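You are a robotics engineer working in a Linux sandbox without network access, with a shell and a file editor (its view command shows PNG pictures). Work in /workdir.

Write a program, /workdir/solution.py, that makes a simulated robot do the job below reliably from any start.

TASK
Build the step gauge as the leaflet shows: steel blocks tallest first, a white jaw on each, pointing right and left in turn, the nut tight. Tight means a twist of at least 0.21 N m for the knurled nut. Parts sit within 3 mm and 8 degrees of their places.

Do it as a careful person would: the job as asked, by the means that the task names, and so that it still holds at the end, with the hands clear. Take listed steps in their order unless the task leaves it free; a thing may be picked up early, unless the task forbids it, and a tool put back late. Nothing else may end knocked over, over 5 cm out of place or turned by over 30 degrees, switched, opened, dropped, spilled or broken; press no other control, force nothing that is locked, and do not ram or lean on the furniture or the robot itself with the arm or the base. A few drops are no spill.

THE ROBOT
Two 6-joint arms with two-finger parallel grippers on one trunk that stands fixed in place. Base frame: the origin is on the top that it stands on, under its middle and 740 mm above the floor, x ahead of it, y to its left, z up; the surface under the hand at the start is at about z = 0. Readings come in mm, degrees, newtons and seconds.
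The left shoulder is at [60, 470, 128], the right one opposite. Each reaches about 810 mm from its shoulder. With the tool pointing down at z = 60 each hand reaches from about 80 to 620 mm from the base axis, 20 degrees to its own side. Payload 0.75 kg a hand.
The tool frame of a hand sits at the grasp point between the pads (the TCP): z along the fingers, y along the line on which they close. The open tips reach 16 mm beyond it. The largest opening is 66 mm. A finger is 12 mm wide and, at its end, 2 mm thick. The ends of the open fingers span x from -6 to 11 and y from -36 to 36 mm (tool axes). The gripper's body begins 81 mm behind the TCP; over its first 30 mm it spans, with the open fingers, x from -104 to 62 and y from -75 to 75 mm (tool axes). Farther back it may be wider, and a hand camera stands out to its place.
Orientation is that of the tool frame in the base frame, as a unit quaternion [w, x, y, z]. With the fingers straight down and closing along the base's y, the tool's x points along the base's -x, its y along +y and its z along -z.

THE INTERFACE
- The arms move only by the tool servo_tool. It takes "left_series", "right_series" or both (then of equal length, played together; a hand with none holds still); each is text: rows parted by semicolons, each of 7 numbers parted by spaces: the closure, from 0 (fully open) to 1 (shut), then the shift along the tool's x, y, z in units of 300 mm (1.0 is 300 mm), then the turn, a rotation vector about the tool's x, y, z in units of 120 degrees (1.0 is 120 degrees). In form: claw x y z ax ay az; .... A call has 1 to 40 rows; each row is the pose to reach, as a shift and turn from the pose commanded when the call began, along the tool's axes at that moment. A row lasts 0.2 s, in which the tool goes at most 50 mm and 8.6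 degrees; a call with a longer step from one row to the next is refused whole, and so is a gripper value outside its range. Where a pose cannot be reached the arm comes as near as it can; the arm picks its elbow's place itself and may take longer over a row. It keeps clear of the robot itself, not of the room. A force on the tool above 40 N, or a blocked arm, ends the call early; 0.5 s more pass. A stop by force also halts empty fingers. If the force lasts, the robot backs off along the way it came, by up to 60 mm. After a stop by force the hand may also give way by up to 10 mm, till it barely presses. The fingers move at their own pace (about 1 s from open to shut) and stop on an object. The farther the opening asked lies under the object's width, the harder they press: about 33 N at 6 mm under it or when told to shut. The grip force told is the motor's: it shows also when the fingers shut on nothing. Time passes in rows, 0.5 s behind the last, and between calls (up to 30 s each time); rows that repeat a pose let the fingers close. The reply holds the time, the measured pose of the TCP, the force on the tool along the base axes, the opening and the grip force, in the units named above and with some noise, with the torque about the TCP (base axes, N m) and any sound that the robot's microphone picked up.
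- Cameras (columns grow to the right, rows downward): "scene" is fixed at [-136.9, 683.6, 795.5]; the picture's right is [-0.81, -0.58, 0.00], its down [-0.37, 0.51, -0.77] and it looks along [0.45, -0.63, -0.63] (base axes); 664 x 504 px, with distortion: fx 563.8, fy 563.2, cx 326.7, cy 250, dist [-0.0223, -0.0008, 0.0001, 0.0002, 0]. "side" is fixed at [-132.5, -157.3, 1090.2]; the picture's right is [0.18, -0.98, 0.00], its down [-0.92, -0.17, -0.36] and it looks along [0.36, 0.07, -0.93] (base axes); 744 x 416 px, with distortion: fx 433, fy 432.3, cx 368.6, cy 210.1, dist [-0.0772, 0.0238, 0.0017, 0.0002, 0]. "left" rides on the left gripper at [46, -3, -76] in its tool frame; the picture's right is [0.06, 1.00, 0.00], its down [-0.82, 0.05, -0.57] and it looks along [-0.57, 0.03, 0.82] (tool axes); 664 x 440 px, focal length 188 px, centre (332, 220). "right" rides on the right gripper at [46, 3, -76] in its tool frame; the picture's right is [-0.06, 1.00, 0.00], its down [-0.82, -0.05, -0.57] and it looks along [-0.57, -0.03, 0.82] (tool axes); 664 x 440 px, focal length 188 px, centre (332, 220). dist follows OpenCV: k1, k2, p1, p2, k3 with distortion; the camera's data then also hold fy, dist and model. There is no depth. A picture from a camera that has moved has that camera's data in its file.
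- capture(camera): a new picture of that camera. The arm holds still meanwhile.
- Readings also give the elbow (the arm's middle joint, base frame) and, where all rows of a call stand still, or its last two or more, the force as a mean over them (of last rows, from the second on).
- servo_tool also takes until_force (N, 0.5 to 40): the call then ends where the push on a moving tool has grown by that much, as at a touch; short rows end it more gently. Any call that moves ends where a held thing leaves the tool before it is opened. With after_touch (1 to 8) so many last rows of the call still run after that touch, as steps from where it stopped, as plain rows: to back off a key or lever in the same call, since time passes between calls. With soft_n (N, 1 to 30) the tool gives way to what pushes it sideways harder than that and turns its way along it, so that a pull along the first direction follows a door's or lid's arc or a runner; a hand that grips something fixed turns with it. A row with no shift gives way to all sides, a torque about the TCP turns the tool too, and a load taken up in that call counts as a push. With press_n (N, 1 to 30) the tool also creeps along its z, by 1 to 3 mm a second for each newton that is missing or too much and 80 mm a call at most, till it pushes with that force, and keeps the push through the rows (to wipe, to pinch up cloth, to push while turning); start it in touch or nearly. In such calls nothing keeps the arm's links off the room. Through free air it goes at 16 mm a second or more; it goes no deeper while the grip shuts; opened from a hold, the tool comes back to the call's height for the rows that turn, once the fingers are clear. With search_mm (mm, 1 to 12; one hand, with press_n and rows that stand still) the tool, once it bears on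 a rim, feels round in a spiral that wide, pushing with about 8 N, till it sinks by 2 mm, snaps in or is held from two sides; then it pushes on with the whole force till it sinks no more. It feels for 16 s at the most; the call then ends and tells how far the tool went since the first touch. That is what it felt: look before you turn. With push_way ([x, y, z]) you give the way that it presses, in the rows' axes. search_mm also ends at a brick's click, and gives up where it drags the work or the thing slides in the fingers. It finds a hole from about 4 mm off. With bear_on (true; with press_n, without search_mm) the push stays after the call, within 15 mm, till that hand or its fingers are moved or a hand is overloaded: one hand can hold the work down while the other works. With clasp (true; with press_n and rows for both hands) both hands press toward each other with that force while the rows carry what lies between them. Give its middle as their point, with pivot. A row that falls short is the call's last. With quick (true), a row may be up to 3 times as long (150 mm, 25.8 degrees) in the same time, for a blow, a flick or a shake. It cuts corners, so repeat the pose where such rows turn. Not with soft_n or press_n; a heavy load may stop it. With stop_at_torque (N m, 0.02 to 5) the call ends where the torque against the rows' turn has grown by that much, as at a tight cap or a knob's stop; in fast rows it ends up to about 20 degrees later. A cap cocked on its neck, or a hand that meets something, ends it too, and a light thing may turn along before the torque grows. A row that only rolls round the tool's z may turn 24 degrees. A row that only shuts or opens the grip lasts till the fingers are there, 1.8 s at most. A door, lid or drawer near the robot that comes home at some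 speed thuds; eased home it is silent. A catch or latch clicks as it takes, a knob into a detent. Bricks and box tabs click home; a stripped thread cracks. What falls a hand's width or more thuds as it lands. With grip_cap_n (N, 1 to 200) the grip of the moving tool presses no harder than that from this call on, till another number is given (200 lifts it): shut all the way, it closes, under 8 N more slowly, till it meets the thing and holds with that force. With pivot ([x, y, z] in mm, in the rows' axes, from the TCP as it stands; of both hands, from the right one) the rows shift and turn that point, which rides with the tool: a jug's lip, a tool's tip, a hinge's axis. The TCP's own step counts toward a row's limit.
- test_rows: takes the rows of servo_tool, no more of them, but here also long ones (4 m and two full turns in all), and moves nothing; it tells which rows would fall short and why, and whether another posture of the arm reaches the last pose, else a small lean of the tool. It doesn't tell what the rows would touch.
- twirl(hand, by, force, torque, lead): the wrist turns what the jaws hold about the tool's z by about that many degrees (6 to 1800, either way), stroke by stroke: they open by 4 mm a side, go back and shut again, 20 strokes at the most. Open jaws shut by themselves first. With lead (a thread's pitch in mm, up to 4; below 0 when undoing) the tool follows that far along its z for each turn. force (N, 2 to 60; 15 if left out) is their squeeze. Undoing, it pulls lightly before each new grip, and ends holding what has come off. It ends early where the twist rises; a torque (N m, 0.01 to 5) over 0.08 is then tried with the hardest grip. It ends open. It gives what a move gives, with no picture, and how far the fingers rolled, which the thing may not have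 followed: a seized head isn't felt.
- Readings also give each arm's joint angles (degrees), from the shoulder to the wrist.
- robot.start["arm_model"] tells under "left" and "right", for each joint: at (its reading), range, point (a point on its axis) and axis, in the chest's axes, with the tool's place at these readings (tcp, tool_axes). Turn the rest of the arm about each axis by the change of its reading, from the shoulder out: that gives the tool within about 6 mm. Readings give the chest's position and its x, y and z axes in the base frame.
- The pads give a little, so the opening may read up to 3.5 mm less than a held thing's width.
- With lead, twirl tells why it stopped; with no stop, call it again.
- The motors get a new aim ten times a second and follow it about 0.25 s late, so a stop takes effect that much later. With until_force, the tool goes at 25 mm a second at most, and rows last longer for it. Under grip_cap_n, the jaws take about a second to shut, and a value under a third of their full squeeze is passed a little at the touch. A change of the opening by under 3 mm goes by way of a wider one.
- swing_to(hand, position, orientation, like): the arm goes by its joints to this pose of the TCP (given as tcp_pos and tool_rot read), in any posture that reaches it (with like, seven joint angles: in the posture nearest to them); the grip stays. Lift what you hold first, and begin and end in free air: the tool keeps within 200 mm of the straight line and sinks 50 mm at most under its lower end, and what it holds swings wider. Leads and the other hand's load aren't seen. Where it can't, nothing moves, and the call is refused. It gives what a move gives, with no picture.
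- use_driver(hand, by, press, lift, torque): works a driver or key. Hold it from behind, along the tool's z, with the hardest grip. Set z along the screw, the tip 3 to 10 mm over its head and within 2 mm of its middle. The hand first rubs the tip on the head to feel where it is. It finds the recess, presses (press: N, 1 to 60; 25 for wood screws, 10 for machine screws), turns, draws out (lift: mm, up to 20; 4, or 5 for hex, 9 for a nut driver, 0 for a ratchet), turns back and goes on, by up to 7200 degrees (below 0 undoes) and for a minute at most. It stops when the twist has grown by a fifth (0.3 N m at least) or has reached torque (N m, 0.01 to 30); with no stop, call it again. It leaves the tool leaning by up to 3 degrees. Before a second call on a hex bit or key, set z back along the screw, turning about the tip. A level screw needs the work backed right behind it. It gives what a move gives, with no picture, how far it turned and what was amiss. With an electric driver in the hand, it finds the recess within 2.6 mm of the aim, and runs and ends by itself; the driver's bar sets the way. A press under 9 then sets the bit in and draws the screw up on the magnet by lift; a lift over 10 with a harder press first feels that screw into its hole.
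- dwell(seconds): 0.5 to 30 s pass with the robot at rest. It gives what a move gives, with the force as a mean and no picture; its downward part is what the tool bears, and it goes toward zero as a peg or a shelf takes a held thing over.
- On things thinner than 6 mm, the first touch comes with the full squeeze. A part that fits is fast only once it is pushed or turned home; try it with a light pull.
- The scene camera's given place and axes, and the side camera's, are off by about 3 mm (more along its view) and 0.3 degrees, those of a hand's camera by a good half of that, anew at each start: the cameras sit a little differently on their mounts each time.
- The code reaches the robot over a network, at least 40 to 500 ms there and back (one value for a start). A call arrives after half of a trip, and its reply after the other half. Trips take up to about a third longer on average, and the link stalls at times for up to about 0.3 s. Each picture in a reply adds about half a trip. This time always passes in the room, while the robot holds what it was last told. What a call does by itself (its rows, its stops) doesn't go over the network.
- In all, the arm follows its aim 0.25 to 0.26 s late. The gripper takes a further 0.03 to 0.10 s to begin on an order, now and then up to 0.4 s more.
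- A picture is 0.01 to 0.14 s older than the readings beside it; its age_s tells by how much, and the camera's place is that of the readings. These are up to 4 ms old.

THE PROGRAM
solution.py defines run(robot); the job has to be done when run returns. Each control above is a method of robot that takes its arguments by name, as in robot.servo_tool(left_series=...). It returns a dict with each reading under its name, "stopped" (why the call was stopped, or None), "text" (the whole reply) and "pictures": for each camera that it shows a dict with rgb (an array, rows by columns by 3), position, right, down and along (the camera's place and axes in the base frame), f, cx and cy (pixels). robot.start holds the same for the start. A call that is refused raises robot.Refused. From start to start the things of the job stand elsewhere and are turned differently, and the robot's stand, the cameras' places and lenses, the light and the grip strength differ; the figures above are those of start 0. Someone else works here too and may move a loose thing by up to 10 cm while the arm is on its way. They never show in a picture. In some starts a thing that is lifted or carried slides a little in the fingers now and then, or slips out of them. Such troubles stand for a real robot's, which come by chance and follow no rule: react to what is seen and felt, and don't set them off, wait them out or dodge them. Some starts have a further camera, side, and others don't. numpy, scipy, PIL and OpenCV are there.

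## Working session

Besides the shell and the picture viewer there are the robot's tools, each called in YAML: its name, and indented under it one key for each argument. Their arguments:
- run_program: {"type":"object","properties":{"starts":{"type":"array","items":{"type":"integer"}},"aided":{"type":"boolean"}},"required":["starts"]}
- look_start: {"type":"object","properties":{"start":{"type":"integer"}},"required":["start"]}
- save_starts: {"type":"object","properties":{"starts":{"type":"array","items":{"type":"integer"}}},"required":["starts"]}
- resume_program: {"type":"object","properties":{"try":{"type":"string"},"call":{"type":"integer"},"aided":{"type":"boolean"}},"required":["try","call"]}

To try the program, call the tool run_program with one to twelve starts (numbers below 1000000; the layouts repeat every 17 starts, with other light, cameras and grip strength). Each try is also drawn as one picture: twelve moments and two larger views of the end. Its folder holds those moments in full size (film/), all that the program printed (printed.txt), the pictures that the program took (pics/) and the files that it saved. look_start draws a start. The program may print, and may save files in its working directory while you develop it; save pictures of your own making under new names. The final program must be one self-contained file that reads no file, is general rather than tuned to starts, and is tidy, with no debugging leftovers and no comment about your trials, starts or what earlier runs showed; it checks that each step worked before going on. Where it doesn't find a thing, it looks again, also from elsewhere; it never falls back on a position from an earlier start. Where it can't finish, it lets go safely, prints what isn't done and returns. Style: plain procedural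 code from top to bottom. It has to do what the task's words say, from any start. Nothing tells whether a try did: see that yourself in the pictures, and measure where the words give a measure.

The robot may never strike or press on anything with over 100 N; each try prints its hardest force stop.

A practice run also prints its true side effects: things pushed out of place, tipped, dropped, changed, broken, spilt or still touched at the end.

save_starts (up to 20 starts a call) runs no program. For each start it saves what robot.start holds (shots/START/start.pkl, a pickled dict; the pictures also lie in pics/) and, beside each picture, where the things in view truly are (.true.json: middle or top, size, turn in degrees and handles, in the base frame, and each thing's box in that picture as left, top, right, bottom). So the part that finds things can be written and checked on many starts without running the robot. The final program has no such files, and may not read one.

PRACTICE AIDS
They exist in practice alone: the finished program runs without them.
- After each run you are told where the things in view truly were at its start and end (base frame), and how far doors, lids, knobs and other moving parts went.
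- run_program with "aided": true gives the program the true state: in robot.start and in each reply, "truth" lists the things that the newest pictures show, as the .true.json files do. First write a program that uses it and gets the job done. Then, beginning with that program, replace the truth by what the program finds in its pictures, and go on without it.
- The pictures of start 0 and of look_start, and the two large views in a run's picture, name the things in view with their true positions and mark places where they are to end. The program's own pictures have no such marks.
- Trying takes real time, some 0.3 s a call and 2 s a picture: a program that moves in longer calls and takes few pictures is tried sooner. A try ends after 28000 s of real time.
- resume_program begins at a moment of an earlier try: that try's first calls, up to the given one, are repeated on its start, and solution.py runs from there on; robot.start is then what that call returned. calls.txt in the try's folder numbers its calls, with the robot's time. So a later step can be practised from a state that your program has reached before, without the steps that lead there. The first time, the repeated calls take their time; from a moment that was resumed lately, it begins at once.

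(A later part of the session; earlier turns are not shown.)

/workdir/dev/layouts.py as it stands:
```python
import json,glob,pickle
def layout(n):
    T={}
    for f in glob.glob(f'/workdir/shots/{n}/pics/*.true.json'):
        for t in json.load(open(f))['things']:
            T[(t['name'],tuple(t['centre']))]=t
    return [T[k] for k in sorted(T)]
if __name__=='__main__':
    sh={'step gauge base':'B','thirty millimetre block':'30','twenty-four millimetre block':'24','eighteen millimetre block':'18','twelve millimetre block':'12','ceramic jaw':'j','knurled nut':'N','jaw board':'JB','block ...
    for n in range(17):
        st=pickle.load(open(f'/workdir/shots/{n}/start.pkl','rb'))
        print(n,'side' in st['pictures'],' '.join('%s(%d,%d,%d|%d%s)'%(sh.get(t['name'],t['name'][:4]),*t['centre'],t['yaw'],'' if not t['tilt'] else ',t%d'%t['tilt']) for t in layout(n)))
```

```bash
cd /workdir; cat src/p7_grip.py src/p8_act.py
```

```text
# ---------------------------------------------------------------- grips
# A grip is the tool's pose in the part's frame; the fingers close along the part's y.

HOVER = ROD_TOP + 22


def grip_at(along, up, lean, flip, pad=4):
    """The fingertips lie at (along, 0, up), and the hand leans toward the part's +x."""
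    return shift(along, 0, up) @ about_y(lean) @ about_z(180 * flip) @ DOWN @ shift(-pad, 0, -15.3)


def grips_of(shape):
    """All grips for a shape, each with a cost."""
    if shape is NUT:
        return [(grip_at(0, 5, lean, 1, 0), abs(lean) * 2) for lean in (0, 20, -20)]
    if shape is JAW:
        choices = [(22, 30, 1), (26, 20, 0), (32, 10, 2), (41, 0, 3), (46, -12, 9), (18, 42, 6),
                   (22, 0, 0), (22, -25, 2), (8, 0, 4), (2, -20, 6)]
        return [(grip_at(along, 1.8 + 5.2 * abs(np.sin(np.radians(lean))) + rise, lean, flip), cost + 5 * rise)
                for along, lean, cost in choices for flip in (0, 1) for rise in (0, 2.5)]
    grips = []
    for lean, cost in ((32, 0), (20, 3), (45, 3), (60, 10), (0, 8)):
        up = max(shape.height - 16, 1.8 + 5.2 * np.sin(np.radians(lean)))
        along = -min(4, (shape.height - up) / 2 * np.tan(np.radians(lean)))
        grips += [(grip_at(along, up, lean, flip), cost + 6 * (1 - flip)) for flip in (0, 1)]
    return grips


def symmetries(shape):
    if shape is NUT:
        return [about_z(angle) for angle in range(0, 360, 20)]
    over = shift(0, 0, shape.height) @ about_x(180)
    spins = [np.eye(4)] if shape is JAW else [about_z(angle) for angle in range(0, 360, 90)]
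    return spins + [over @ spin for spin in spins]


def way_out(tool):
    """Straight up, as nearly as the plane between the fingers allows."""
    way = np.array([0, 0, 1]) - tool[2, 1] * tool[:3, 1]
    return way / norm(way)


def table_cost(arm, tool, things, shape):
    """Cost of gripping or releasing a part on the table with this pose, and the opening to use."""
    if tool[2, 2] > -0.55:
        return np.inf, None
    stops = [joints_for(arm, frame(way_out(tool) * rise) @ tool) for rise in (0, 12, 40)]
    reach = min(map(joint_room, stops))
    if reach < 3 or abs(stops[0][5] - stops[2][5]) > 90:
        return np.inf, None
    body = min(body_room(arm, joints, things) for joints in stops)
    if body < 6:
        return np.inf, None
    for gap, cost in ((9, 0), (6, 3), (3.5, 10)):
        opening = 2 * (shape.high[1] + gap)
        rooms = [distance(carry(tool_at(arm, joints), finger_points(wide)), things)
                 for joints, wide in ((stops[0], opening), (stops[0], 2 * shape.high[1]), (stops[1], opening))]
        if min(rooms) > 0.7:
            return cost + 40 / reach + 80 / body + 0.04 * max(0, lean_of(tool @ DOWN) - 30) ** 1.5, opening
    return np.inf, None


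def rod_cost(arm, tool, things, shape, seat):
    """Cost of bringing a part down the rod to this tool pose, and how far above it the hand must let go."""
    top = joints_for(arm, shift(0, 0, HOVER - seat) @ tool)
    for drop in (0, 6, 12, 18, 24, 30)[:1 if shape is JAW or shape is NUT else 6]:
        stops = [joints_for(arm, shift(0, 0, rise) @ tool) for rise in np.linspace(drop, max(drop, ROD_TOP - seat), 4)]
        reach = min(map(joint_room, stops + [top]))
        if reach < 3 or abs(stops[0][5] - top[5]) > 90:
            break
        body = min(body_room(arm, joints, things) for joints in stops)
        fingers = min(distance(carry(tool_at(arm, joints), finger_points(wide)), things)
                      for joints in stops for wide in (2 * shape.high[1], 2 * shape.high[1] + 12))
        if body > 5 and fingers > 0.7:
            return 80 / reach + 60 / body + 6 / fingers + 3 * drop, drop
    return np.inf, None


def seats_of(cell, shape, level):
    """Where a part is to end; the nut may come at any angle."""
    if shape is NUT:
        return [cell.base.pose @ shift(0, 0, level) @ spin for spin in symmetries(NUT)]
    jaws = sum(part.shape is JAW for part in cell.built)
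    return [cell.base.pose @ shift(0, 0, level) @ about_z(180 * jaws if shape is JAW else -90)]


def cheapest(options, count=1):
    return sorted((option for option in options if option.cost < np.inf), key=lambda option: option.cost)[:count]


def rod_options(cell, shape, things):
    """The arms and grips with which the next part can go onto the rod."""
    level, options = stack_top(cell), []
    for arm, (kind, (grip, cost)) in itertools.product(cell.arms, enumerate(grips_of(shape))):
        for seat in seats_of(cell, shape, level):
            more, drop = rod_cost(arm, seat @ grip, things, shape, level)
            options.append(Record(arm=arm, kind=kind, grip=grip, seat=seat, drop=drop, cost=cost + more))
    best = {}
    for option in cheapest(options, None):
        best.setdefault((option.arm.name, option.kind), option)
    return best


def pick_options(cell, part, things):
    options = []
    for arm, (kind, (grip, cost)) in itertools.product(cell.arms, enumerate(grips_of(part.shape))):
        for symmetry in symmetries(part.shape):
            more, opening = table_cost(arm, part.pose @ symmetry @ grip, things, part.shape)
            options.append(Record(arm=arm, kind=kind, grip=grip, symmetry=symmetry, opening=opening, cost=cost + more))
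    return cheapest(options, None)


def stack_top(cell):
    return PLATE_TOP + sum(part.shape.height for part in cell.built)


def relay_plan(cell, part, things, picks, rods):
    """A free spot where one grip can set the part down and one that suits the rod can take it up."""
    shape, plans = part.shape, []
    puts = list({(pick.arm.name, pick.kind): pick for pick in picks[::-1]}.values())
    puts, takes = cheapest(puts, 6), cheapest(rods.values(), 6)
    middle = (part.pose[:3, 3] + cell.base.pose[:3, 3]) / 2
    spots = grid(np.arange(90, 421, 30), np.arange(-300, 301, 30), [0])
    rooms = np.min([gaps(spots, thing) for thing in things], 0)
    order = np.argsort(np.abs(spots[:, 1]) + 0.5 * norm(spots - middle) - 2 * np.minimum(rooms, 90))
    for spot in spots[order][rooms[order] > norm(shape.high[:2] - shape.middle[:2]) + 12][:40]:
        for angle in range(0, 360, 30):
            pose = frame(spot, (0, 0, angle)) @ frame(-shape.middle * (1, 1, 0))
            put = cheapest(Record(pick=pick, cost=pick.cost + table_cost(pick.arm, pose @ pick.grip, things, shape)[0])
                           for pick in puts)
            if put:
                spins = symmetries(shape)[::3] if shape is NUT else symmetries(shape)[:len(symmetries(shape)) // 2]
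                take = min(rod.cost + table_cost(rod.arm, pose @ spin @ rod.grip, things, shape)[0]
                           for rod in takes for spin in spins)
                plans.append(Record(pick=put[0].pick, spot=pose, rod=None, cost=put[0].cost + min(take, 500)))
        if sum(plan.cost < 500 for plan in plans) > 8:
            break
    return cheapest(plans)


def plan_for(cell, part):
    """How to get a part a step nearer: straight onto the rod, or by way of a spot on the table."""
    things = obstacles(cell, but=part)
    rods, picks = rod_options(cell, part.shape, things), pick_options(cell, part, things)
    if not rods or not picks:
        raise Trouble(f"no way to handle the {part.shape.name}")
    plans = cheapest(Record(pick=pick, rod=rods[pick.arm.name, pick.kind], spot=None,
                            cost=pick.cost + rods[pick.arm.name, pick.kind].cost)
                     for pick in picks if (pick.arm.name, pick.kind) in rods)
    if not plans or plans[0].cost > cheapest(rods.values())[0].cost + 40:
        relays = relay_plan(cell, part, things, picks, rods)
        plans = plans if plans and (not relays or plans[0].cost < relays[0].cost + 5) else relays
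    if not plans:
        raise Trouble(f"no way to bring the {part.shape.name} to the rod")
    return plans[0]


# ---------------------------------------------------------------- handling

def others_near(cell, point, but=None):
    return solids_of([thing for thing in obstacles(cell, but)
                      if gaps(np.array([point]), thing)[0] < 120 and thing.shape.name != "pedestal"])


def holds(arm):
    return -4.5 < arm.width - 2 * arm.load.high[1] < 2.5


def measure_hold(arm, shot):
    """Find how the part sits between the fingers; it may have slid or tipped."""
    shape, guess = arm.load, shot.tool @ arm.hold
    pads = carry(inverse(arm.hold), (4, 0, 9))
    starts = [shot.tool @ shift(4 + x, 0, 9 + z) @ about_y(tip) @ shift(-4, 0, -9) @ arm.hold
              for x, z, tip in grid((0, -2.5, 2.5), (0, 3), (0, -8, 8))]
    fits = [fit([shot], shape, guess, (0.4, 4, 0.4), (2, 0.4, 2), start, shot.tool, pivot=pads, reaches=(4, 3, 2, 1.5, 1, 1))
            for start in starts]
    pose, score = best_few([(fits[0][0], fits[0][1] + 0.03)] + fits[1:], 1)[0]
    arm.hold = inverse(shot.tool) @ pose
    return score


def pick_up(cell, part, pick):
    arm, shape = pick.arm, part.shape
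    pose = part.pose @ pick.symmetry
    up = way_out(pose @ pick.grip)
    set_fingers(arm, pick.opening)
    go(cell, arm, frame(40 * up) @ pose @ pick.grip)
    shot, others = look(arm), others_near(cell, part.middle, part)
    steps = np.arange(-9, 9.1, 1)
    start, _ = scan([shot], shape, pose, grid(steps, steps, [0]), others)
    pose, score = fit([shot], shape, start, (0.7, 0.7, 2), (4, 4, 1.2), others=others)
    if score < 0.5:
        return False
    move_thing(part, pose @ inverse(pick.symmetry))
    tool = pose @ pick.grip
    straight(arm, frame(14 * up) @ tool, pace=15)
    settle(arm, frame(14 * up) @ tool, within=1, tries=2)
    straight(arm, tool, pace=8)
    settle(arm, tool, within=1.2, tries=1)
    hold = inverse(tool_now(arm)) @ pose
    hold[1, 3] = inverse(pick.grip)[1, 3]
    hold[:3, :3] = inverse(pick.grip)[:3, :3]
    set_fingers(arm, 0)
    arm.load, arm.hold = shape, hold
    straight(arm, frame(35 * up) @ tool, pace=12, free=False)
    if not holds(arm):
        arm.load = None
        return False
    cell.parts = [other for other in cell.parts if other is not part]
    return True


def put_down(cell, arm, spot, opening):
    go(cell, arm, shift(0, 0, 30) @ spot @ inverse(arm.hold))
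    measure_hold(arm, look(arm))
    tool = spot @ inverse(arm.hold)
    straight(arm, shift(0, 0, 10) @ tool, pace=15)
    straight(arm, shift(0, 0, -1) @ tool, pace=6)
    part = make_thing(arm.load, spot)
    set_fingers(arm, opening)
    arm.load = None
    cell.parts.append(part)
    straight(arm, shift(0, 0, 40) @ tool, pace=15, free=False)
    return part


def sight_rod(cell, arm, shot):
    """The base's pose as this arm finds it from here."""
    others = solids_of(cell.built + [Record(shape=arm.load, pose=shot.tool @ arm.hold)])
    guess = cell.base.pose
    start, _ = scan([shot], BASE, guess, table_moves(6, 0.75), others)
    return fit([shot], BASE, start, (0.4, 0.4, 1), (3, 3, 1.2), others=others, pivot=(0, 0, 120))
```

```bash
cd /workdir; cat dev/mk.sh dev/common.py dev/t_phys.py dev/load.py dev/t3.py; python3 dev/layouts.py
```

```text
#!/bin/bash
cd /workdir; cat src/p*.py dev/common.py "$@" > solution.py; python3 -m py_compile solution.py && echo ok

# ---- dev helpers
import pickle, time, os
np.set_printoptions(precision=2,suppress=True,linewidth=170)
def bare_arm(a): return Record(**{k:v for k,v in vars(a).items() if k not in('robot','reply')})
def bare(s):
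    d={k:v for k,v in vars(s).items() if k not in('tone','light','edge_maps','arm','classes')}
    d['rgb']=cv2.imencode('.png',s.rgb)[1]
    if hasattr(s,'arm'): d['arm']=bare_arm(s.arm)
    return d
def truth_all(rep):
    return {(t['name'],tuple(t['centre'])):t for t in rep.get('truth',[])}
def true_of(rep,name):
    return [t for t in rep['truth'] if t['name']==name]
def dev_cell(robot):
    arms=[make_arm(robot,n) for n in('left','right')]
    for a in arms: a.home=joints_for(a,shift(290,a.shoulder[1],290)@DOWN)
    fixtures=[fixture('mast',np.eye(4),((-85,-55,0),(30,55,130)),((-130,-40,130),(5,40,700)))]
    foot=[((-x,-y,0),(x,y,88)) for x,y in((112,28),(100,58),(82,82),(58,100),(28,112))]+[((-40,-40,0),(40,40,190))]
    fixtures+=[fixture('pedestal',frame(a.shoulder*(1,1,0)),*foot) for a in arms]
    return Record(robot=robot,arms=arms,fixtures=fixtures,parts=[],built=[],base=None)
NAMES={'thirty':0,'twenty-four':1,'eighteen':2,'twelve':3}
def shape_of(t):
    return JAW if t['name']=='ceramic jaw' else NUT if 'nut' in t['name'] else BLOCKS[NAMES[t['name'].split()[0]]] if t['name'].endswith('block') else None
def dev_setup(robot,n):
    import sys; sys.path.insert(0,'/workdir'); from dev.layouts import layout
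    cell=dev_cell(robot); T=layout(n)
    for a in cell.arms:
        follow(a,[joints_for(a,shift(0,0,max(0,290-a.read_pose[2,3]))@a.read_pose)]); follow(a,[a.home])
    flat=lambda t:shift(*t['centre'][:2],0)@about_z(t['yaw'])
    cell.base=make_thing(BASE,flat([t for t in T if t['name']=='step gauge base'][0]))
    lf=[t for t in T if 'leaflet' in t['name']]
    cell.fixtures.append(fixture('leaflet',flat(lf[0]) if lf else shift(560,0,0)@about_z(-90),((-210,-97,0),(210,97,90)),((-210,-65,0),(210,97,180)),((-210,-33,0),(210,97,265))))
    calibrate(cell,(1,1,.5))
    for t in T:
        if 'board' in t['name']: cell.fixtures.append(make_thing(JAW_BOARD if 'jaw' in t['name'] else BLOCK_BOARD,flat(t)))
        elif shape_of(t): 
            p=make_thing(shape_of(t),frame(t['centre'],(0,0,t['yaw']))@frame(-shape_of(t).middle)); p.tilt=t['tilt']; cell.parts.append(p)
    return cell
def save_state(cell,name):
    c=Record(**{**vars(cell),'robot':None,'arms':[bare_arm(a) for a in cell.arms]})
    pickle.dump(c,open(name+'.pkl','wb')); print('STATE',name,'t',max(a.reply['t'] for a in cell.arms))
def load_state(robot,path):
    cell=pickle.load(open(path,'rb')); cell.robot=robot
    S={s.name:s for s in BLOCKS+[JAW,NUT,BASE]}
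    for a in cell.arms:
        a.robot=robot; a.reply={'t':0}
        if a.load is not None: a.load=S[a.load.name]
    for p in cell.parts+cell.built+[cell.base]: p.shape=S[p.shape.name]
    r=robot.dwell(seconds=0.5)
    for a in cell.arms: note(a,r)
    return cell
def tell(arm,label,names=None):
    r=arm.reply
    print('  %-10s t%.0f'%(label,r['t']),'F',np.array(r[arm.name+'_force']),'w',arm.width,r['stopped'] or '',[(t['name'][:8],t['centre'],t['yaw'],t['tilt']) for t in r.get('truth',[]) if norm(np.array(t['centre'])-tool_now(arm)[:3,3])<45 or 'base' in t['name']] if names else '')
SHOTS=[]
def snap(arm,label,items=()):
    s=look(arm); SHOTS.append((label,bare(s),[(sh.name,p) for sh,p in items])); pickle.dump(SHOTS,open('shots.pkl','wb')); return s
def try_insert(cell,rod):
    arm=rod.arm; shape=arm.load; level=stack_top(cell)
    rel=inverse(cell.base.pose)@rod.seat
    go(cell,arm,shift(0,0,HOVER-level)@rod.seat@inverse(arm.hold))
    shot=look(arm); h0=arm.hold; sc=measure_hold(arm,shot); B,sb=sight_rod(cell,arm,shot)
    SHOTS.append(('hover',bare(shot),[(shape.name,shot.tool@arm.hold),('base',B)]))
    d=arm.hold@inverse(h0); print('  hold %.2f'%sc,(arm.hold-h0)[:3,3],turn_of(d),'base %.2f'%sb,carry(B,(0,0,156))-carry(cell.base.pose,(0,0,156)),turn_of(B@inverse(cell.base.pose)))
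    at=lambda z:B@shift(0,0,z-level)@rel@inverse(arm.hold)
    def rep(z):
        m=inverse(at(z)@arm.hold)@tool_now(arm)@arm.hold; r=arm.reply
        print('   z',z,'miss',m[:3,3].round(1),turn_of(m).round(1),'F',np.array(r[arm.name+'_force']),'w',arm.width,r['stopped'] or '')
    straight(arm,at(ROD_TOP+4),pace=12); settle(arm,at(ROD_TOP+4),0.6,3); rep(ROD_TOP+4)
    snap(arm,'above',[(shape,tool_now(arm)@arm.hold),(BASE,B)])
    zs=[ROD_TOP-3,ROD_TOP-10]+list(np.arange(ROD_TOP-22,level+rod.drop+4,-22))+[level+rod.drop-1]
    if shape is NUT: return at,rep
    for k,z in enumerate(zs):
        straight(arm,at(z),pace=5,free=k==0); rep(z)
        if k==1 or z==zs[-1]:
            s=snap(arm,'z%d'%z,[(shape,tool_now(arm)@arm.hold),(BASE,B)]); h0=arm.hold; sc=measure_hold(arm,s); print('     hold %.2f'%sc,(arm.hold-h0)[:3,3],turn_of(arm.hold@inverse(h0))); arm.hold=h0
    set_fingers(arm,2*shape.high[1]+12); arm.load=None
    straight(arm,at(max(level+40,ROD_TOP+5)),pace=15,free=False)
    cell.built.append(make_thing(shape,rod.seat)); snap(arm,'after',[(shape,B@rel),(BASE,B)])
    r=cell.robot.dwell(seconds=.5); print('  truth',[(t['name'][:8],t['centre'],t['yaw'],t['tilt']) for t in r.get('truth',[]) if norm(np.array(t['centre'][:2])-B[:2,3])<45])
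def bring(cell,part):
    for _ in range(4):
        t0=time.process_time(); plan=plan_for(cell,part); pk=plan.pick; g=pk.grip
        print(part.shape.name,pk.arm.name,'lean',round(heading((-g[2,2],-g[0,2]))),'flip',int(g[0,0]>0),'cost %.0f'%plan.cost,'open',pk.opening,'relay' if plan.rod is None else 'drop %d'%plan.rod.drop,'%.1fs'%(time.process_time()-t0))
        p0=part.pose; ok=pick_up(cell,part,pk); print('  picked',ok,pk.arm.width,(part.pose-p0)[:3,3],turn_of(part.pose@inverse(p0)))
        if not ok: raise Trouble('pick')
        snap(pk.arm,'held',[(part.shape,tool_now(pk.arm)@pk.arm.hold)])
        if plan.rod: return plan.rod
        part=put_down(cell,pk.arm,plan.spot,42)
import sys,glob,pickle,time
for f in sorted(glob.glob('/workdir/src/p*.py')): exec(compile(open(f).read(),f,'exec'))
np.set_printoptions(precision=2,suppress=True,linewidth=170)
def draw(shot,shape,pose,im,sc=1,o=(0,0),col=(0,255,255),others=()):
    W,T=outline(shot,shape,pose,others); T=T*.5; o=np.array(o)
    for a,b in zip(project(shot,W-T),project(shot,W+T)):
        cv2.line(im,tuple((((a-o+.5)*sc-.5)*8).astype(int)),tuple((((b-o+.5)*sc-.5)*8).astype(int)),col,1,cv2.LINE_AA,3)
def crop(shot,point,half,size,items=(),text=''):
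    c=project(shot,np.array(point,float)).round().astype(int); o=c-half; sc=size/(2*half)
    P=cv2.copyMakeBorder(shot.rgb[:,:,::-1],600,600,600,600,cv2.BORDER_CONSTANT); o=o.clip(-590,500)
    im=cv2.resize(P[o[1]+600:o[1]+600+2*half,o[0]+600:o[0]+600+2*half],(size,size),interpolation=cv2.INTER_CUBIC)
    for k,(shape,pose) in enumerate(items): draw(shot,shape,pose,im,sc,o,[(0,255,255),(255,0,255),(255,255,0)][k%3])
    im=im[::-1,::-1].copy(); cv2.putText(im,text,(2,12),0,.42,(0,0,255),1); return im
def sheet(ims,cols,out='/workdir/dev/v.png'):
    H=max(i.shape[0] for i in ims);W=max(i.shape[1] for i in ims); g=np.zeros(((len(ims)+cols-1)//cols*H,cols*W,3),np.uint8)
    for k,i in enumerate(ims): g[k//cols*H:k//cols*H+i.shape[0],k%cols*W:k%cols*W+i.shape[1]]=i
    cv2.imwrite(out,g)
def revive(d):
    d=dict(d); rgb=cv2.imdecode(d['rgb'],1)
    s=Record(**d); s.rgb=rgb; s.light=cv2.GaussianBlur(((rgb.astype(np.float32)+10)/265)**2.2,(0,0),0.6); s.tone=tone_of(s.light); s.edge_maps=None; s.classes=None
    return s
def data(n,name='data.pkl'):
    f=sorted(glob.glob(f'/workdir/runs/*_start{n}/{name}'))[-1]
    return pickle.load(open(f,'rb'))
def trials(cell,rod,n,name):
    arm=rod.arm; shape=arm.load; level=stack_top(cell); rel=inverse(cell.base.pose)@rod.seat; rng=np.random.default_rng(1); out=[]
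    go(cell,arm,shift(0,0,HOVER-level)@rod.seat@inverse(arm.hold))
    for k in range(n):
        shot=look(arm); sc=measure_hold(arm,shot); B,sb=sight_rod(cell,arm,shot)
        d=rng.uniform(-3,3,2)
        at=lambda z:B@shift(0,0,z-level)@rel@shift(*d,0)@inverse(arm.hold)
        where=lambda:carry(inverse(B@shift(0,0,-level)@rel),(tool_now(arm)@arm.hold)[:3,3])
        arm.friction=FRICTION*([1,1,1,1,1,1] if k%2 else [0.5,1,.6,0,0,0]); keep=arm.friction
        straight(arm,at(ROD_TOP+3),pace=12); arm.friction=keep; a0=where(); settle(arm,at(ROD_TOP+3),0.8,2); a=where(); arm.friction=keep
        straight(arm,at(ROD_TOP-6),pace=3); b=where(); F=arm.reply[arm.name+'_force']
        s=look(arm); c=where(); h0=arm.hold; measure_hold(arm,s); dh=turn_of(arm.hold@inverse(h0))[1]; e=where(); B2,_=sight_rod(cell,arm,s)
        out.append((d,a0,a,b,c,e,dh,F,carry(inverse(B2),(tool_now(arm)@arm.hold)[:3,3])))
        print(k,d.round(1),'first',(a0-[*d,159]).round(1),'above',a.round(1),'down',b.round(1),'later',e.round(1),'tip %.1f'%dh,'Fz',F[2])
        straight(arm,at(ROD_TOP+4),pace=6,free=False); straight(arm,at(ROD_TOP+20),pace=12)
    pickle.dump(out,open(name+'.pkl','wb'))
def run(robot):
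    cell=load_state(robot,'/workdir/runs/011_start0/cal.pkl')
    part=[p for p in cell.parts if p.shape is BLOCKS[0]][0]; rod=bring(cell,part); trials(cell,rod,30,'blk')
0 True BB(353,146,6|-83) j(173,-325,5|-32) j(215,-188,21|85) j(357,-179,17|-26,t29) j(379,-325,5|-138) 18(368,168,21|152) JB(256,-177,8|-84) N(246,-401,9|-143) B(249,-37,78|-7) 30(367,75,27|154) 12(125,5,6|-142) 24(158,200,12|-124)
1 True BB(367,226,6|-93) j(200,-163,5|-15) j(291,-75,5|-12) j(379,-64,5|158) j(451,-138,16|116,t18) 18(401,231,21|116) JB(356,-177,8|-94) N(433,-291,9|-15) B(192,52,78|-148) step(605,17,133|-87) 30(410,155,27|-130) 12(253,152,6|43) 24(252,280,12|-98)
2 True BB(284,263,6|-72) j(131,-238,17|30,t18) j(159,-101,9|-117,t7) j(268,-158,18|-155,t33) j(400,-237,5|125) 18(328,306,21|59) JB(170,-189,8|-83) N(26,-229,9|-179) B(236,18,78|22) 30(327,240,27|-78) 12(92,148,6|-174) 24(141,309,12|-129)
3 True BB(334,364,6|-117) j(205,-49,15|93,t19) j(295,-23,16|-120,t18) j(325,-152,9|-27,t7) j(376,-30,14|-144,t16) 18(322,316,21|-2) JB(309,-72,8|-101) N(203,-276,9|-39) B(112,134,78|-97) step(621,65,133|-80) 30(365,212,15|91) 12(421,234,6|120) 24(315,371,24|-66)
4 True BB(291,275,6|-106) j(248,-251,15|83,t17) j(261,-82,5|144) j(357,-193,21|-85) j(384,-74,5|47) 18(330,368,12|167,t90) JB(332,-195,8|-85) N(370,-322,9|89) B(151,50,78|45) step(577,-48,133|-90) 30(321,170,15|-81) 12(282,59,6|127) 24(159,262,12|152)
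5 True BB(322,345,6|-83) j(189,-52,9|154,t10) j(260,-28,5|-80) j(366,-74,14|-66,t15) j(388,-208,10|125,t8) 18(302,389,21|-97) JB(300,-130,8|-90) N(153,-149,9|129) B(265,110,78|96) step(551,69,133|-90) 30(434,304,12|-174,t90) 12(195,260,6|144) 24(203,313,12|8)
6 True BB(223,184,6|-58) j(271,-231,17|161,t10) j(349,-149,5|155) j(409,-264,20|-50,t18) j(444,-141,5|174) 18(410,318,9|114) JB(350,-230,8|-90) N(113,-157,9|-87) B(211,-17,78|-59) step(611,12,133|-96) 30(315,135,15|133) 12(213,202,18|155) 24(151,203,24|-131)
7 True BB(288,330,6|-92) j(176,-110,14|-170,t15) j(261,-36,5|-122) j(357,-34,5|21) j(395,-131,13|-11) 18(304,434,9|1) JB(300,-130,8|-90) N(349,-232,9|-145) B(274,139,78|77) step(550,153,133|-85) 30(347,286,27|127) 12(65,240,6|-65) 24(183,378,12|82)
8 True BB(195,352,6|-90) j(140,-237,15|58,t24) j(263,-250,5|55) j(294,-41,5|12) j(375,-51,5|87) 18(289,350,12|166,t90) JB(229,-172,8|-62) N(223,-287,9|-139) B(149,83,78|-60) step(543,130,133|-94) 30(333,261,15|-121) 12(280,190,6|55) 24(205,415,24|85)
9 True BB(268,365,6|-77) j(96,-70,15|1,t21) j(241,-74,21|153) j(268,-219,5|151) j(370,-46,5|175) 18(314,433,21|84) JB(202,-75,8|-87) N(188,-175,9|67) B(314,107,78|-158) step(561,190,133|-81) 30(327,219,15|-8) 12(243,295,18|-76) 24(203,406,24|6)
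10 True BB(243,165,6|-77) j(194,-156,17|-65,t18) j(291,-315,5|-22) j(309,-204,21|-93) j(387,-269,13|124,t14) 18(437,272,9|-83) JB(284,-203,8|-93) N(284,-402,9|166) B(236,-27,78|71) 30(433,166,15|-156) 12(395,76,6|-126) 24(250,204,24|-162)
11 True BB(381,349,6|-78) j(212,-155,5|-42) j(313,-234,13|-122,t14) j(424,-214,15|162,t18) j(448,-82,5|-27) 18(466,351,15|92,t37) JB(359,-170,8|-85) N(341,-319,9|150) B(217,40,78|54) step(627,39,133|-90) 30(485,253,12|-140,t90) 12(301,205,6|75) 24(245,310,12|24)
12 True BB(249,193,6|-83) j(102,-146,5|130) j(195,-234,20|103,t11) j(298,-227,21|-94) j(341,-109,5|-129) 18(321,288,9|-86) JB(273,-225,8|-94) N(112,-331,9|98) B(186,-9,78|95) step(506,-101,133|-92) 30(263,239,27|-3) 12(249,156,18|35) 24(161,331,12|100)
13 True BB(336,344,6|-108) j(154,-37,19|-12,t16) j(228,-30,20|93,t12) j(240,-248,5|-95) j(311,-104,9|53,t21) 18(326,246,12|-7,t90) JB(199,-48,8|-86) N(363,-225,9|114) B(330,92,78|11) step(555,49,133|-93) 30(353,221,15|37) 12(125,98,6|-152) 24(292,385,24|5)
14 True BB(384,296,6|-79) j(224,-87,5|-41) j(325,-180,21|-90) j(380,-84,5|99) j(444,-146,19|171,t38) 18(409,299,21|166) JB(350,-180,8|-90) N(261,-283,9|165) B(254,108,78|90) step(647,45,133|-79) 30(408,170,15|-127) 12(332,93,6|51) 24(330,303,24|86)
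15 True BB(255,205,6|-93) j(227,-284,9|52,t7) j(296,-153,5|180) j(382,-263,21|-74) j(424,-220,21|-82) 18(401,350,9|-44) JB(358,-270,8|-74) N(251,-403,9|-102) B(338,-53,78|39) 30(283,182,27|-159) 12(228,244,18|-161) 24(350,320,12|-148)
16 True BB(206,231,6|-70) j(48,-189,5|114) j(152,-260,5|177) j(178,-99,10|75,t8) j(250,-74,5|162) 18(213,304,21|110) N(197,-314,9|-127) B(132,44,78|-101) 30(249,210,27|-76) 12(-30,158,6|-15) 24(74,318,12|-114)
```

View /workdir/start0/pics/000_scene.png

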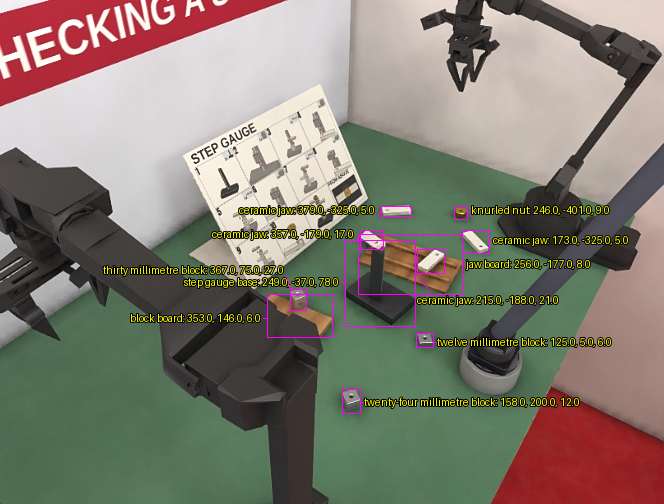

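View /workdir/start0/pics/000_side.png

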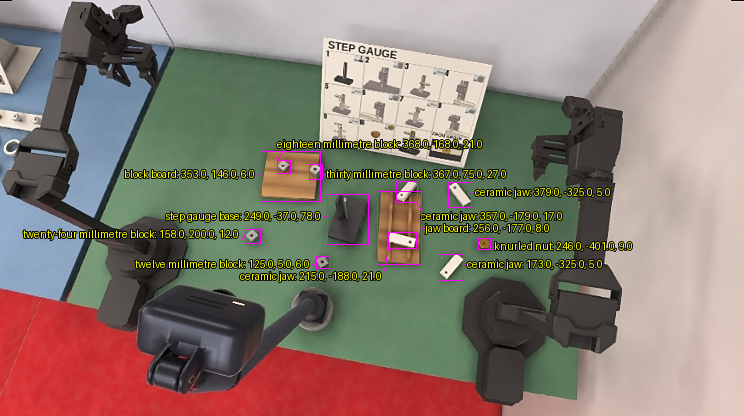

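```bash
cd /workdir; ls runs; ls runs/011_start0 runs/013_start0 | head -60; ls shots/0; cat shots/0/pics/*scene*.true.json 2>/dev/null | head -c 3500; cat runs/011_start0/printed.txt
```

```text
002_start1
003_start12
004_start12
005_start0
006_start0
006_start1
006_start2
006_start6
007_start1
008_start0
008_start4
009_start18
009_start19
009_start20
009_start22
009_start23
009_start24
009_start25
009_start28
010_start0
011_start0
012_start0
013_start0
runs/011_start0:
cal.pkl
calls.txt
film
film.png
pics
printed.txt
s0.pkl
s1.pkl
s2.pkl
s3.pkl
shots.pkl
solution.py

runs/013_start0:
blk.pkl
calls.txt
film
film.png
pics
printed.txt
shots.pkl
solution.py
pics
start.pkl
{"time_s": 0.0, "things": [{"name": "step gauge base", "centre": [249.0, -37.0, 78.0], "size": [120.0, 75.0, 156.0], "yaw": -7.0, "tilt": 0, "foot_top_z": [0.0, 156.0], "box": [345, 240, 415, 326]}, {"name": "thirty millimetre block", "centre": [367.0, 75.0, 27.0], "size": [24.0, 24.0, 30.0], "yaw": 154.0, "tilt": 0, "foot_top_z": [12.0, 42.0], "box": [290, 289, 306, 310]}, {"name": "ceramic jaw", "centre": [173.0, -325.0, 5.0], "size": [68.0, 24.0, 10.0], "yaw": -32.0, "tilt": 0, "foot_top_z": [0.0, 10.0], "box": [462, 230, 489, 253]}, {"name": "twenty-four millimetre block", "centre": [158.0, 200.0, 12.0], "size": [24.0, 24.0, 24.0], "yaw": -124.0, "tilt": 0, "foot_top_z": [0.0, 24.0], "box": [342, 389, 360, 413]}, {"name": "ceramic jaw", "centre": [215.0, -188.0, 21.0], "size": [68.0, 24.0, 10.0], "yaw": 85.0, "tilt": 0, "foot_top_z": [16.0, 26.0], "box": [417, 249, 444, 273]}, {"name": "eighteen millimetre block", "centre": [368.0, 168.0, 21.0], "size": [24.0, 24.0, 18.0], "yaw": 152.0, "tilt": 0, "foot_top_z": [12.0, 30.0]}, {"name": "ceramic jaw", "centre": [379.0, -325.0, 5.0], "size": [68.0, 24.0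, 10.0], "yaw": -138.0, "tilt": 0, "foot_top_z": [0.0, 10.0], "box": [381, 206, 411, 216]}, {"name": "twelve millimetre block", "centre": [125.0, 5.0, 6.0], "size": [24.0, 24.0, 12.0], "yaw": -142.0, "tilt": 0, "foot_top_z": [0.0, 12.0], "box": [416, 333, 433, 347]}, {"name": "ceramic jaw", "centre": [357.0, -179.0, 17.0], "size": [68.0, 24.0, 10.0], "yaw": -26.0, "tilt": 29, "foot_top_z": [0.0, 34.0], "box": [360, 230, 383, 249]}, {"name": "knurled nut", "centre": [246.0, -401.0, 9.0], "size": [28.0, 28.0, 18.0], "yaw": -143.0, "tilt": 0, "foot_top_z": [0.0, 18.0], "box": [454, 207, 467, 219]}, {"name": "jaw board", "centre": [256.0, -177.0, 8.0], "size": [110.0, 200.0, 16.0], "yaw": -84.0, "tilt": 0, "foot_top_z": [0.0, 16.0], "box": [358, 234, 462, 294]}, {"name": "block board", "centre": [353.0, 146.0, 6.0], "size": [150.0, 140.0, 12.0], "yaw": -83.0, "tilt": 0, "foot_top_z": [0.0, 12.0], "box": [267, 294, 332, 337]}]}STATE cal t 95.0
30 mm block right lean 32 flip 1 cost 17 open 42 drop 0 0.5s
  picked True 23.7 [ 1.24 -3.38  1.7 ] [ 0.77 -0.16 -0.34]
  hold 0.83 [ 0.05 -0.32 -0.98] [ 0.11  0.47 -0.21] base 0.88 [-0.1  -1.9   1.03] [0.27 0.01 0.12]
   z 160 miss [ 0.2 -1.2 -0.4] [-0.3 -0.1  0. ] F [ 1.1  1.9 -1.5] w 23.7 
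   z 153 miss [-0.3  1.2  2. ] [ 0.2 -0.  -0.1] F [-0.4 -0.7  0.6] w 23.7 
   z 146 miss [-0.6  0.6  6.7] [0.3 0.5 0.3] F [0.4 1.4 1.5] w 23.7 
     hold 0.86 [ 1.32  0.16 -1.53] [-0.08  5.19  0.15]
   z 134 miss [-0.7  0.7  6.9] [0.5 0.7 0.3] F [ 0.2 -2.9  3.6] w 23.7 
   z 112 miss [-0.8  0.9  7.8] [ 0.4  0.7 -0. ] F [-0.8 -1.1  3.8] w 23.7 
   z 90 miss [0.1 0.6 4.4] [0.2 0.3 0.3] F [-1.5 -2.4 -0.8] w 23.7 
   z 68 miss [0.  0.8 4.4] [0.4 0.2 0.3] F [-0.7 -2.3  1.9] w 23.7 
   z 46 miss [0.1 1.  3.6] [0.4 0.1 0.4] F [-1.5 -1.7 -1.9] w 23.7 
   z 19 miss [0.2 0.9 4.4] [0.5 0.2 0.3] F [-0.8 -1.4 -0.2] w 23.7 
     hold 0.74 [ 0.37  0.19 -0.85] [-0.01  1.11  0.08]
  truth [('step gau', [249.0, -37.0, 78.0], -7.0, 0), ('thirty m', [250.0, -37.0, 37.0], 173.0, 0)]
STATE s0 t 170.5
jaw right lean 20 flip 1 cost 23 open 42 drop 0 0.6s
  picked True 23.3 [-5.24 -0.66  0.87] [0.04 0.07 0.02]
  hold 0.85 [ 0.11 -0.21 -0.04] [-0.02 -0.65 -0.08] base 0.69 [-1.93 -1.67 -0.84] [ 0.51 -0.04  0.2 ]
   z 160 miss [0.1 1.5 2.6] [ 0.5 -0.2  0.1] F [ 1.1  1.6 -0.4] w 23.3 
   z 153 miss [ 1.1 -0.6  1.9] [ 0.5 -0.1 -0.4] F [-0.7 -2.8 -0.9] w 23.3 
   z 146 miss [ 1.6 -0.5  1.5] [ 0.5 -0.2 -0.4] F [-1.3 -2.5 -1.5] w 23.3 
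     hold 0.85 [ 0.02 -0.01 -0.33] [0.   0.21 0.03]
   z 134 miss [ 1.9 -0.6  1.2] [ 0.4 -0.2 -0.4] F [-1.1 -3.3 -2.2] w 23.3 
   z 112 miss [ 2.  -0.5  1.9] [ 0.4 -0.1 -0.2] F [3.2 3.2 0.7] w 23.3 
   z 90 miss [ 2.  -0.7  2. ] [ 0.3 -0.2 -0.1] F [-0.5 -2.2 -0.7] w 23.3 
   z 68 miss [ 1.7 -0.7  2.3] [ 0.5 -0.2  0.1] F [2.4 0.9 0.6] w 23.3 
   z 49 miss [ 1.9 -0.6  5. ] [ 0.4 -0.3 -0.3] F [2.2 0.5 5. ] w 23.3 
     hold 0.89 [-0.88  0.19 -1.31] [-0.06 -3.22 -0.22]
  truth [('step gau', [249.0, -37.0, 78.0], -7.0, 0), ('thirty m', [250.0, -37.0, 37.0], 173.0, 0), ('ceramic ', [271.0, -39.0, 56.0], -7.0, 6)]
STATE s1 t 232.2
24 mm block right lean 32 flip 1 cost 17 open 42 drop 0 0.3s
  picked True 23.6 [3.22 0.52 1.97] [ 0.41 -0.01 -0.29]
  hold 0.86 [ 0.24 -0.17 -2.  ] [ 0.05 -0.01 -0.1 ] base 0.84 [ 0.06 -1.87  1.1 ] [0.31 0.06 0.23]
   z 160 miss [-1.   0.  -0.8] [0.  0.1 0.3] F [ 1.   1.  -1.2] w 23.6 
   z 153 miss [-0.4  1.7  2.9] [ 0.4  0.1 -0.3] F [-0.2 -0.2 -1.5] w 23.6 
   z 146 miss [-1.5  1.9  9.2] [ 0.3  0.7 -0.2] F [-1.3 -2.6  6.9] w 23.6 
     hold 0.83 [ 0.28 -0.02 -0.56] [ 0.02  0.71 -0.04]
   z 134 miss [-4.2  1.4 18.5] [ 0.6  2.2 -0.3] F [-1.3 -4.  12.5] w 23.7 
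   z 112 miss [-8.3  0.7 29.1] [ 0.9  3.5 -0.5] F [-2.7 -5.5 19.3] w 23.4 
   z 90 miss [-12.2   0.6  36.1] [ 1.1  4.7 -0.5] F [-0.6 -2.6 20.2] w 21.9 
   z 68 miss [-17.    0.6  48.3] [ 1.4  6.1 -0.4] F [ -6.8 -12.3  31.6] w 21.9 
   z 59 miss [-18.2   1.   56.5] [ 1.4  6.7 -0.7] F [-1.9 -2.7  3.4] w 22.0 stopped in row 3 (right hand): the force on the tool passed its limit at 40 N (the readings are from after the stop); the commanded pose is now the measured one
     hold 0.34 [ 1.43 -0.1  -0.62] [-0.05 11.98  0.05]
  truth [('step gau', [249.0, -36.0, 78.0], -7.0, 0), ('thirty m', [249.0, -36.0, 37.0], 174.0, 0), ('ceramic ', [271.0, -39.0, 56.0], -7.0, 6), ('twenty-f', [252.0, -22.0, 157.0], -97.0, 87)]
STATE s2 t 293.5
jaw left lean 30 flip 1 cost 14 open 42 drop 0 1.0s
  picked True 23.4 [-0.15 -1.81  2.98] [-0.71 -0.06 -0.53]
  hold 0.80 [2.44 0.17 0.78] [-0.12  1.01 -0.12] base 0.82 [2.73 0.88 0.55] [ 0.33 -0.07 -0.04]
   z 160 miss [ 4.1  1.2 -1.2] [-0.  -0.1 -0.4] F [-4.7 -3.8 10.9] w 23.5 
   z 153 miss [ -2.5  -6.2 -16.4] [-1.3 -1.7  1.9] F [-3.1 -4.4  2. ] w 23.4 
   z 146 miss [ -2.6  -5.6 -10.8] [-0.8 -1.2  1.9] F [-2.   3.5  1.2] w 23.4 
     hold 0.37 [-0.23  0.22  2.  ] [  0.06 -12.09  -0.03]
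   z 134 miss [ 0.9 -2.3 -9.1] [-0.5 -1.2  1.2] F [-3.8 -5.   4.5] w 23.4 
   z 112 miss [  1.4  -0.9 -12.1] [-0.8 -1.1  0.4] F [-2.1 -5.7  2.5] w 23.4 
   z 90 miss [  1.3   0.  -10. ] [-0.4 -1.2  0.2] F [-1.7 -7.8  0.7] w 23.4 
   z 83 miss [ 1.   0.  -8.6] [-0.5 -0.9  0.1] F [-1.7 -9.4  1.4] w 23.4 
     hold 0.37 [-4.58  0.27 -0.52] [  0.02 -10.1   -0.01]
  truth [('step gau', [250.0, -36.0, 78.0], -7.0, 0), ('thirty m', [250.0, -36.0, 37.0], 174.0, 0), ('ceramic ', [271.0, -39.0, 56.0], -7.0, 6), ('ceramic ', [232.0, -36.0, 56.0], -3.0, 90)]
STATE s3 t 362.8
```

```bash
cd /workdir; cat dev/base2.py; cat dev/t_cal.py; cat dev/id1.py; cat dev/showshots.py; cat dev/plan1.py; cat dev/t2.py
```

```text
exec(open('/workdir/dev/load.py').read())
# per-edge residuals of the base model, as offsets of each model plane
names=['plate top','plate x','plate y','rest top','rest x','rest front','rest back','rod top','thread']
A=[];bb=[]
for n in (0,4,18,19,20,22,23,24,28):
    D=data(n)
    for d in D['cal']:
        s=revive(d); P,sc=fit([s],BASE,D['base'],3,6)
        if sc<.72: continue
        pts,sp=outline(s,BASE,P); px,nr,miss,trust,size=match_edges(s,pts,sp,np.zeros(2),1.5)
        g=((project(s,pts+0.1*np.eye(3)[:,None])-px)*nr).sum(2).T*10; l=carry(inverse(P),pts); gl=g@P[:3,:3]
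        near=lambda v,t:(abs(v-t)<.05)
        plate=l[:,2]<20.05
        F=np.stack([gl[:,2]*near(l[:,2],20),gl[:,0]*np.sign(l[:,0])*near(abs(l[:,0]),60),gl[:,1]*np.sign(l[:,1])*near(abs(l[:,1]),37.5),gl[:,2]*near(l[:,2],144.3),gl[:,0]*np.sign(l[:,0])*near(abs(l[:,0]),11),gl[:,1]*near(l[:,1],12.6),gl[:,1]*near(l[:,1],22.5),gl[:,2]*near(l[:,2],156),gl[:,2]*near(l[:,2],143.5)],1)
        J=np.hstack([np.radians(np.cross(pts-carry(P,BASE.middle),g)),g]); w=np.sqrt(trust*size/(1+(miss/1)**2))
        J*=w[:,None]; F=F*w[:,None]; m=miss*w; Pj=np.eye(len(m))-J@np.linalg.pinv(J); A.append(Pj@F); bb.append(Pj@m)
A=np.vstack(A); bb=np.concatenate(bb); pr=np.array([3,.02,.02,3,3,3,3,.3,3]); Hs=A.T@A/.3**2+np.diag(1/pr**2); x=np.linalg.solve(Hs,A.T@bb/.3**2)
for n,v,e in zip(names,x,np.sqrt(np.diag(np.linalg.inv(Hs)))): print(n,'%.2f +- %.2f'%(v,e))
def run(robot):
    cell=dev_cell(robot); t0=time.process_time()
    T=truth_all(robot.start)
    for a in cell.arms:
        follow(a,[joints_for(a,shift(0,0,max(0,290-a.read_pose[2,3]))@a.read_pose)]); follow(a,[a.home])
    fixed={}
    for c in('scene','side'):
        if c in robot.start['pictures']:
            r=robot.capture(camera=c); fixed[c]=bare(make_shot(r['pictures'][c])); T.update(truth_all(r))
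    import sys; sys.path.insert(0,'/workdir'); from dev.layouts import layout
    for n in range(17):
        L={(t['name'],tuple(t['centre'])):t for t in layout(n)}
        if sum(k in L for k in T)>=len(T)/2: T=L; print('layout',n); break
    b=[t for t in T.values() if t['name']=='step gauge base'][0]
    B=shift(*b['centre'][:2],0)@about_z(b['yaw']); cell.base=make_thing(BASE,B)
    lf=[t for t in T.values() if 'leaflet' in t['name']]
    P=shift(*lf[0]['centre'][:2],0)@about_z(lf[0]['yaw']) if lf else shift(520,0,0)@about_z(-90)
    cell.fixtures.append(fixture('leaflet',P,((-210,-97,0),(210,97,90)),((-210,-65,0),(210,97,180)),((-210,-33,0),(210,97,265))))
    views,misses=calibrate(cell,(2,2,1))
    print('scores',np.array([v.score for v in views]),'misses',misses,'base',(cell.base.pose-B)[:2,3],turn_of(cell.base.pose@inverse(B))[2])
    for a in cell.arms: print(a.offsets,a.camera[:3,3]-a.mount[:3,3],a.friction)
    print('cpu',time.process_time()-t0)
    out=dict(fixed=fixed,cal=[bare(v.shot) for v in views],base=cell.base.pose,survey=[],close=[])
    for a,s in zip(cell.arms[::-1],(-1,1)):
        for x,y in((60,200),(200,260),(340,260),(340,60),(180,60)):
            g=viewpoints(cell,a,np.array([x,s*y,0.]),300,(0,15,30),25)
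            if g: go(cell,a,g[0]); out['survey'].append(bare(look(a)))
        for t in list(T.values()):
            if t['size'][0]<100 and t['size'][1]<100 and (t['name'].endswith('block'))==(s>0):
                g=viewpoints(cell,a,np.array(t['centre']),150,(25,38),15)
                shots=[]
                for p in spread_out(a,g,2):
                    go(cell,a,p); shots.append(bare(look(a)))
                out['close'].append((t,shots))
        park(cell,a)
    out['end']=robot.dwell(seconds=0.5).get('truth'); out['arms']=[bare_arm(a) for a in cell.arms]; out['truth']=list(T.values())
    pickle.dump(out,open('data.pkl','wb'))
    print('cpu',time.process_time()-t0)
exec(open('/workdir/dev/load.py').read())
H={'thirty':0,'twenty-four':1,'eighteen':2,'twelve':3}
rng=np.random.default_rng(0); ims=[]
what=sys.argv[1]
for n in map(int,sys.argv[2:]):
    D=data(n)
    for t,sh in D['close']:
        S=[revive(d) for d in sh]; c=np.array(t['centre']); near=c+rng.uniform(-9,9,3); t0=time.time()
        if not S: print(n,t['name'],'no views'); continue
        if 'jaw' in t['name'] and what=='j':
            P,s=identify_jaw(S,near,15,())
            print(n,'jaw %.2f'%s,(carry(P,JAW.middle)-c).round(1),'yaw',round((heading(P[:,0])-t['yaw']+180)%360-180,1),'tilt',round(lean_of(P),1),t['tilt'],'dark %.2f'%darkness(S,P),'%.1fs'%(time.time()-t0))
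            ims.append(crop(S[0],c,70,240,[(JAW,P)],'%d %.2f'%(n,s)))
        if 'block' in t['name'] and what=='b':
            k=H[t['name'].split()[0]]; R=[identify_block(S,b,near,15,(),tilted=0<t['tilt']<90) for b in BLOCKS]; P,s=R[k]
            sc=np.array([r[1] for r in R])
            print(n,BLOCKS[k].name[:2],sc,'margin %.2f'%(s-np.delete(sc,k).max()),(carry(P,BLOCKS[k].middle)-c).round(1),'yaw',round((heading(P[:,0])-t['yaw']+45)%90-45,1),'tilt',round(lean_of(P),1),t['tilt'],'%.1fs'%(time.time()-t0))
            ims.append(crop(S[0],c,45,240,[(BLOCKS[k],P)],'%d %.2f'%(n,s)))
sheet(ims,8)
exec(open('/workdir/dev/load.py').read())
S={s.name:s for s in BLOCKS+[JAW,NUT,BASE,JAW_BOARD,BLOCK_BOARD]}
L=pickle.load(open(sorted(glob.glob('/workdir/runs/%s*/shots.pkl'%sys.argv[1]))[-1],'rb')); ims=[]
sel=sys.argv[2].split(',') if len(sys.argv)>2 and sys.argv[2]!='-' else None
for k,(label,d,items) in enumerate(L):
    if sel and not any(label.startswith(x) or x==str(k) for x in sel): continue
    s=revive(d); ims.append(crop(s,carry(s.tool,(8,0,35)),110,int(sys.argv[3]) if len(sys.argv)>3 else 330,[(S[n],p) for n,p in items],'%d %s'%(k,label)))
sheet(ims,max(1,1900//ims[0].shape[1]) if len(ims)>3 else len(ims))
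exec(open('/workdir/dev/load.py').read()); exec(open('/workdir/dev/common.py').read())
sys.path.insert(0,'/workdir'); from dev.layouts import layout
for n in map(int,sys.argv[1:]):
    st=pickle.load(open(f'shots/{n}/start.pkl','rb')); cell=dev_cell(Record(start=st))
    b=[t for t in layout(n) if t['name']=='step gauge base'][0]; cell.base=make_thing(BASE,shift(*b['centre'][:2],0)@about_z(b['yaw']))
    level=20; print('layout',n); t0=time.time()
    for shape in [BLOCKS[0],JAW,BLOCKS[1],JAW,BLOCKS[2],JAW,BLOCKS[3],JAW,NUT]:
        out=[]
        for arm in cell.arms:
            for k,(g,c) in enumerate(grips_of(shape)):
                for seat in seats_of(cell,shape,level):
                    cost,drop=rod_cost(arm,seat@g,obstacles(cell),shape,level)
                    if cost<1e9: out.append((cost+c,arm.name[0],round(heading((g[2,2]*-1,g[0,2]*-1))),round(carry(g,(4,0,15.3))[0]),int(g[0,0]>0),drop))
        out.sort(); print(' ',shape.name,len(out),' '.join('%s%d/%d/f%d/d%d:%.0f'%(*o[1:],o[0]) for o in out[:7]))
        cell.built.append(make_thing(shape,seats_of(cell,shape,level)[0])); level+=shape.height
    print(time.time()-t0)
def run(robot):
    cell=load_state(robot,'/workdir/runs/011_start0/cal.pkl'); arm=cell.arms[1]
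    g=grips_of(BLOCKS[0])[1][0]; seat=seats_of(cell,BLOCKS[0],20)[0]
    go(cell,arm,shift(0,0,175)@seat@g)
    q0=arm.read.copy(); cur=np.zeros(6); log=[]
    def raw(d,n=1):
        nonlocal cur
        send(arm,aim_for(arm,q0+cur),[aim_for(arm,q0+d)]*n); cur=d.copy(); return arm.read-q0
    print('q',q0)
    B0=None
    for j in range(6):
        amp=[.25,.5,.4,.3,.3,.4][j]; seq=[4,4,4,3,2,1,0,-1,-2,-4,-4,-4,-3,-2,-1,0,1,2,0]
        R=[];V=[]
        for k,s in enumerate(seq):
            d=np.zeros(6); d[j]=s*amp; r=raw(d); R.append(r[j]); log.append((d,r,arm.reply['t']))
            if k in(2,11):
                s=look(arm); B,sc=fit([s],BASE,cell.base.pose,2,5); B,sc=fit([s],BASE,B,2,5); V.append(np.concatenate([carry(B,(0,0,150))-carry(cell.base.pose,(0,0,150)),turn_of(B@inverse(cell.base.pose)),[sc]]))
        print('J',j+1,'cmd ',np.array(seq)*amp); print('    read',np.array(R)); print('    others',r,'seen',V[0],V[1])
    s=look(arm)
    go(cell,arm,cell.base.pose@shift(0,-60,45)@about_z(-90)@about_y(45)@about_z(180)@DOWN); snap(arm,'foot',[])
```

```bash
cd /workdir; export OMP_NUM_THREADS=1; sed -i 's/pr=np.array(\[3,.02,.02,3,3,3,3,.3,3\])/pr=np.array([3,.02,.02,3,3,3,3,3,3])/' dev/base2.py; python3 dev/base2.py; python3 dev/showshots.py 011 hover,above 480 ; python3 - <<'E'
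import pickle
L=pickle.load(open('/workdir/runs/011_start0/shots.pkl','rb')) if False else None
E
```

```text
plate top -0.55 +- 0.04
plate x 0.03 +- 0.02
plate y -0.07 +- 0.01
rest top -0.20 +- 0.07
rest x -0.01 +- 0.01
rest front 0.09 +- 0.01
rest back 0.01 +- 0.01
rod top -0.41 +- 0.07
thread -0.43 +- 0.07
```

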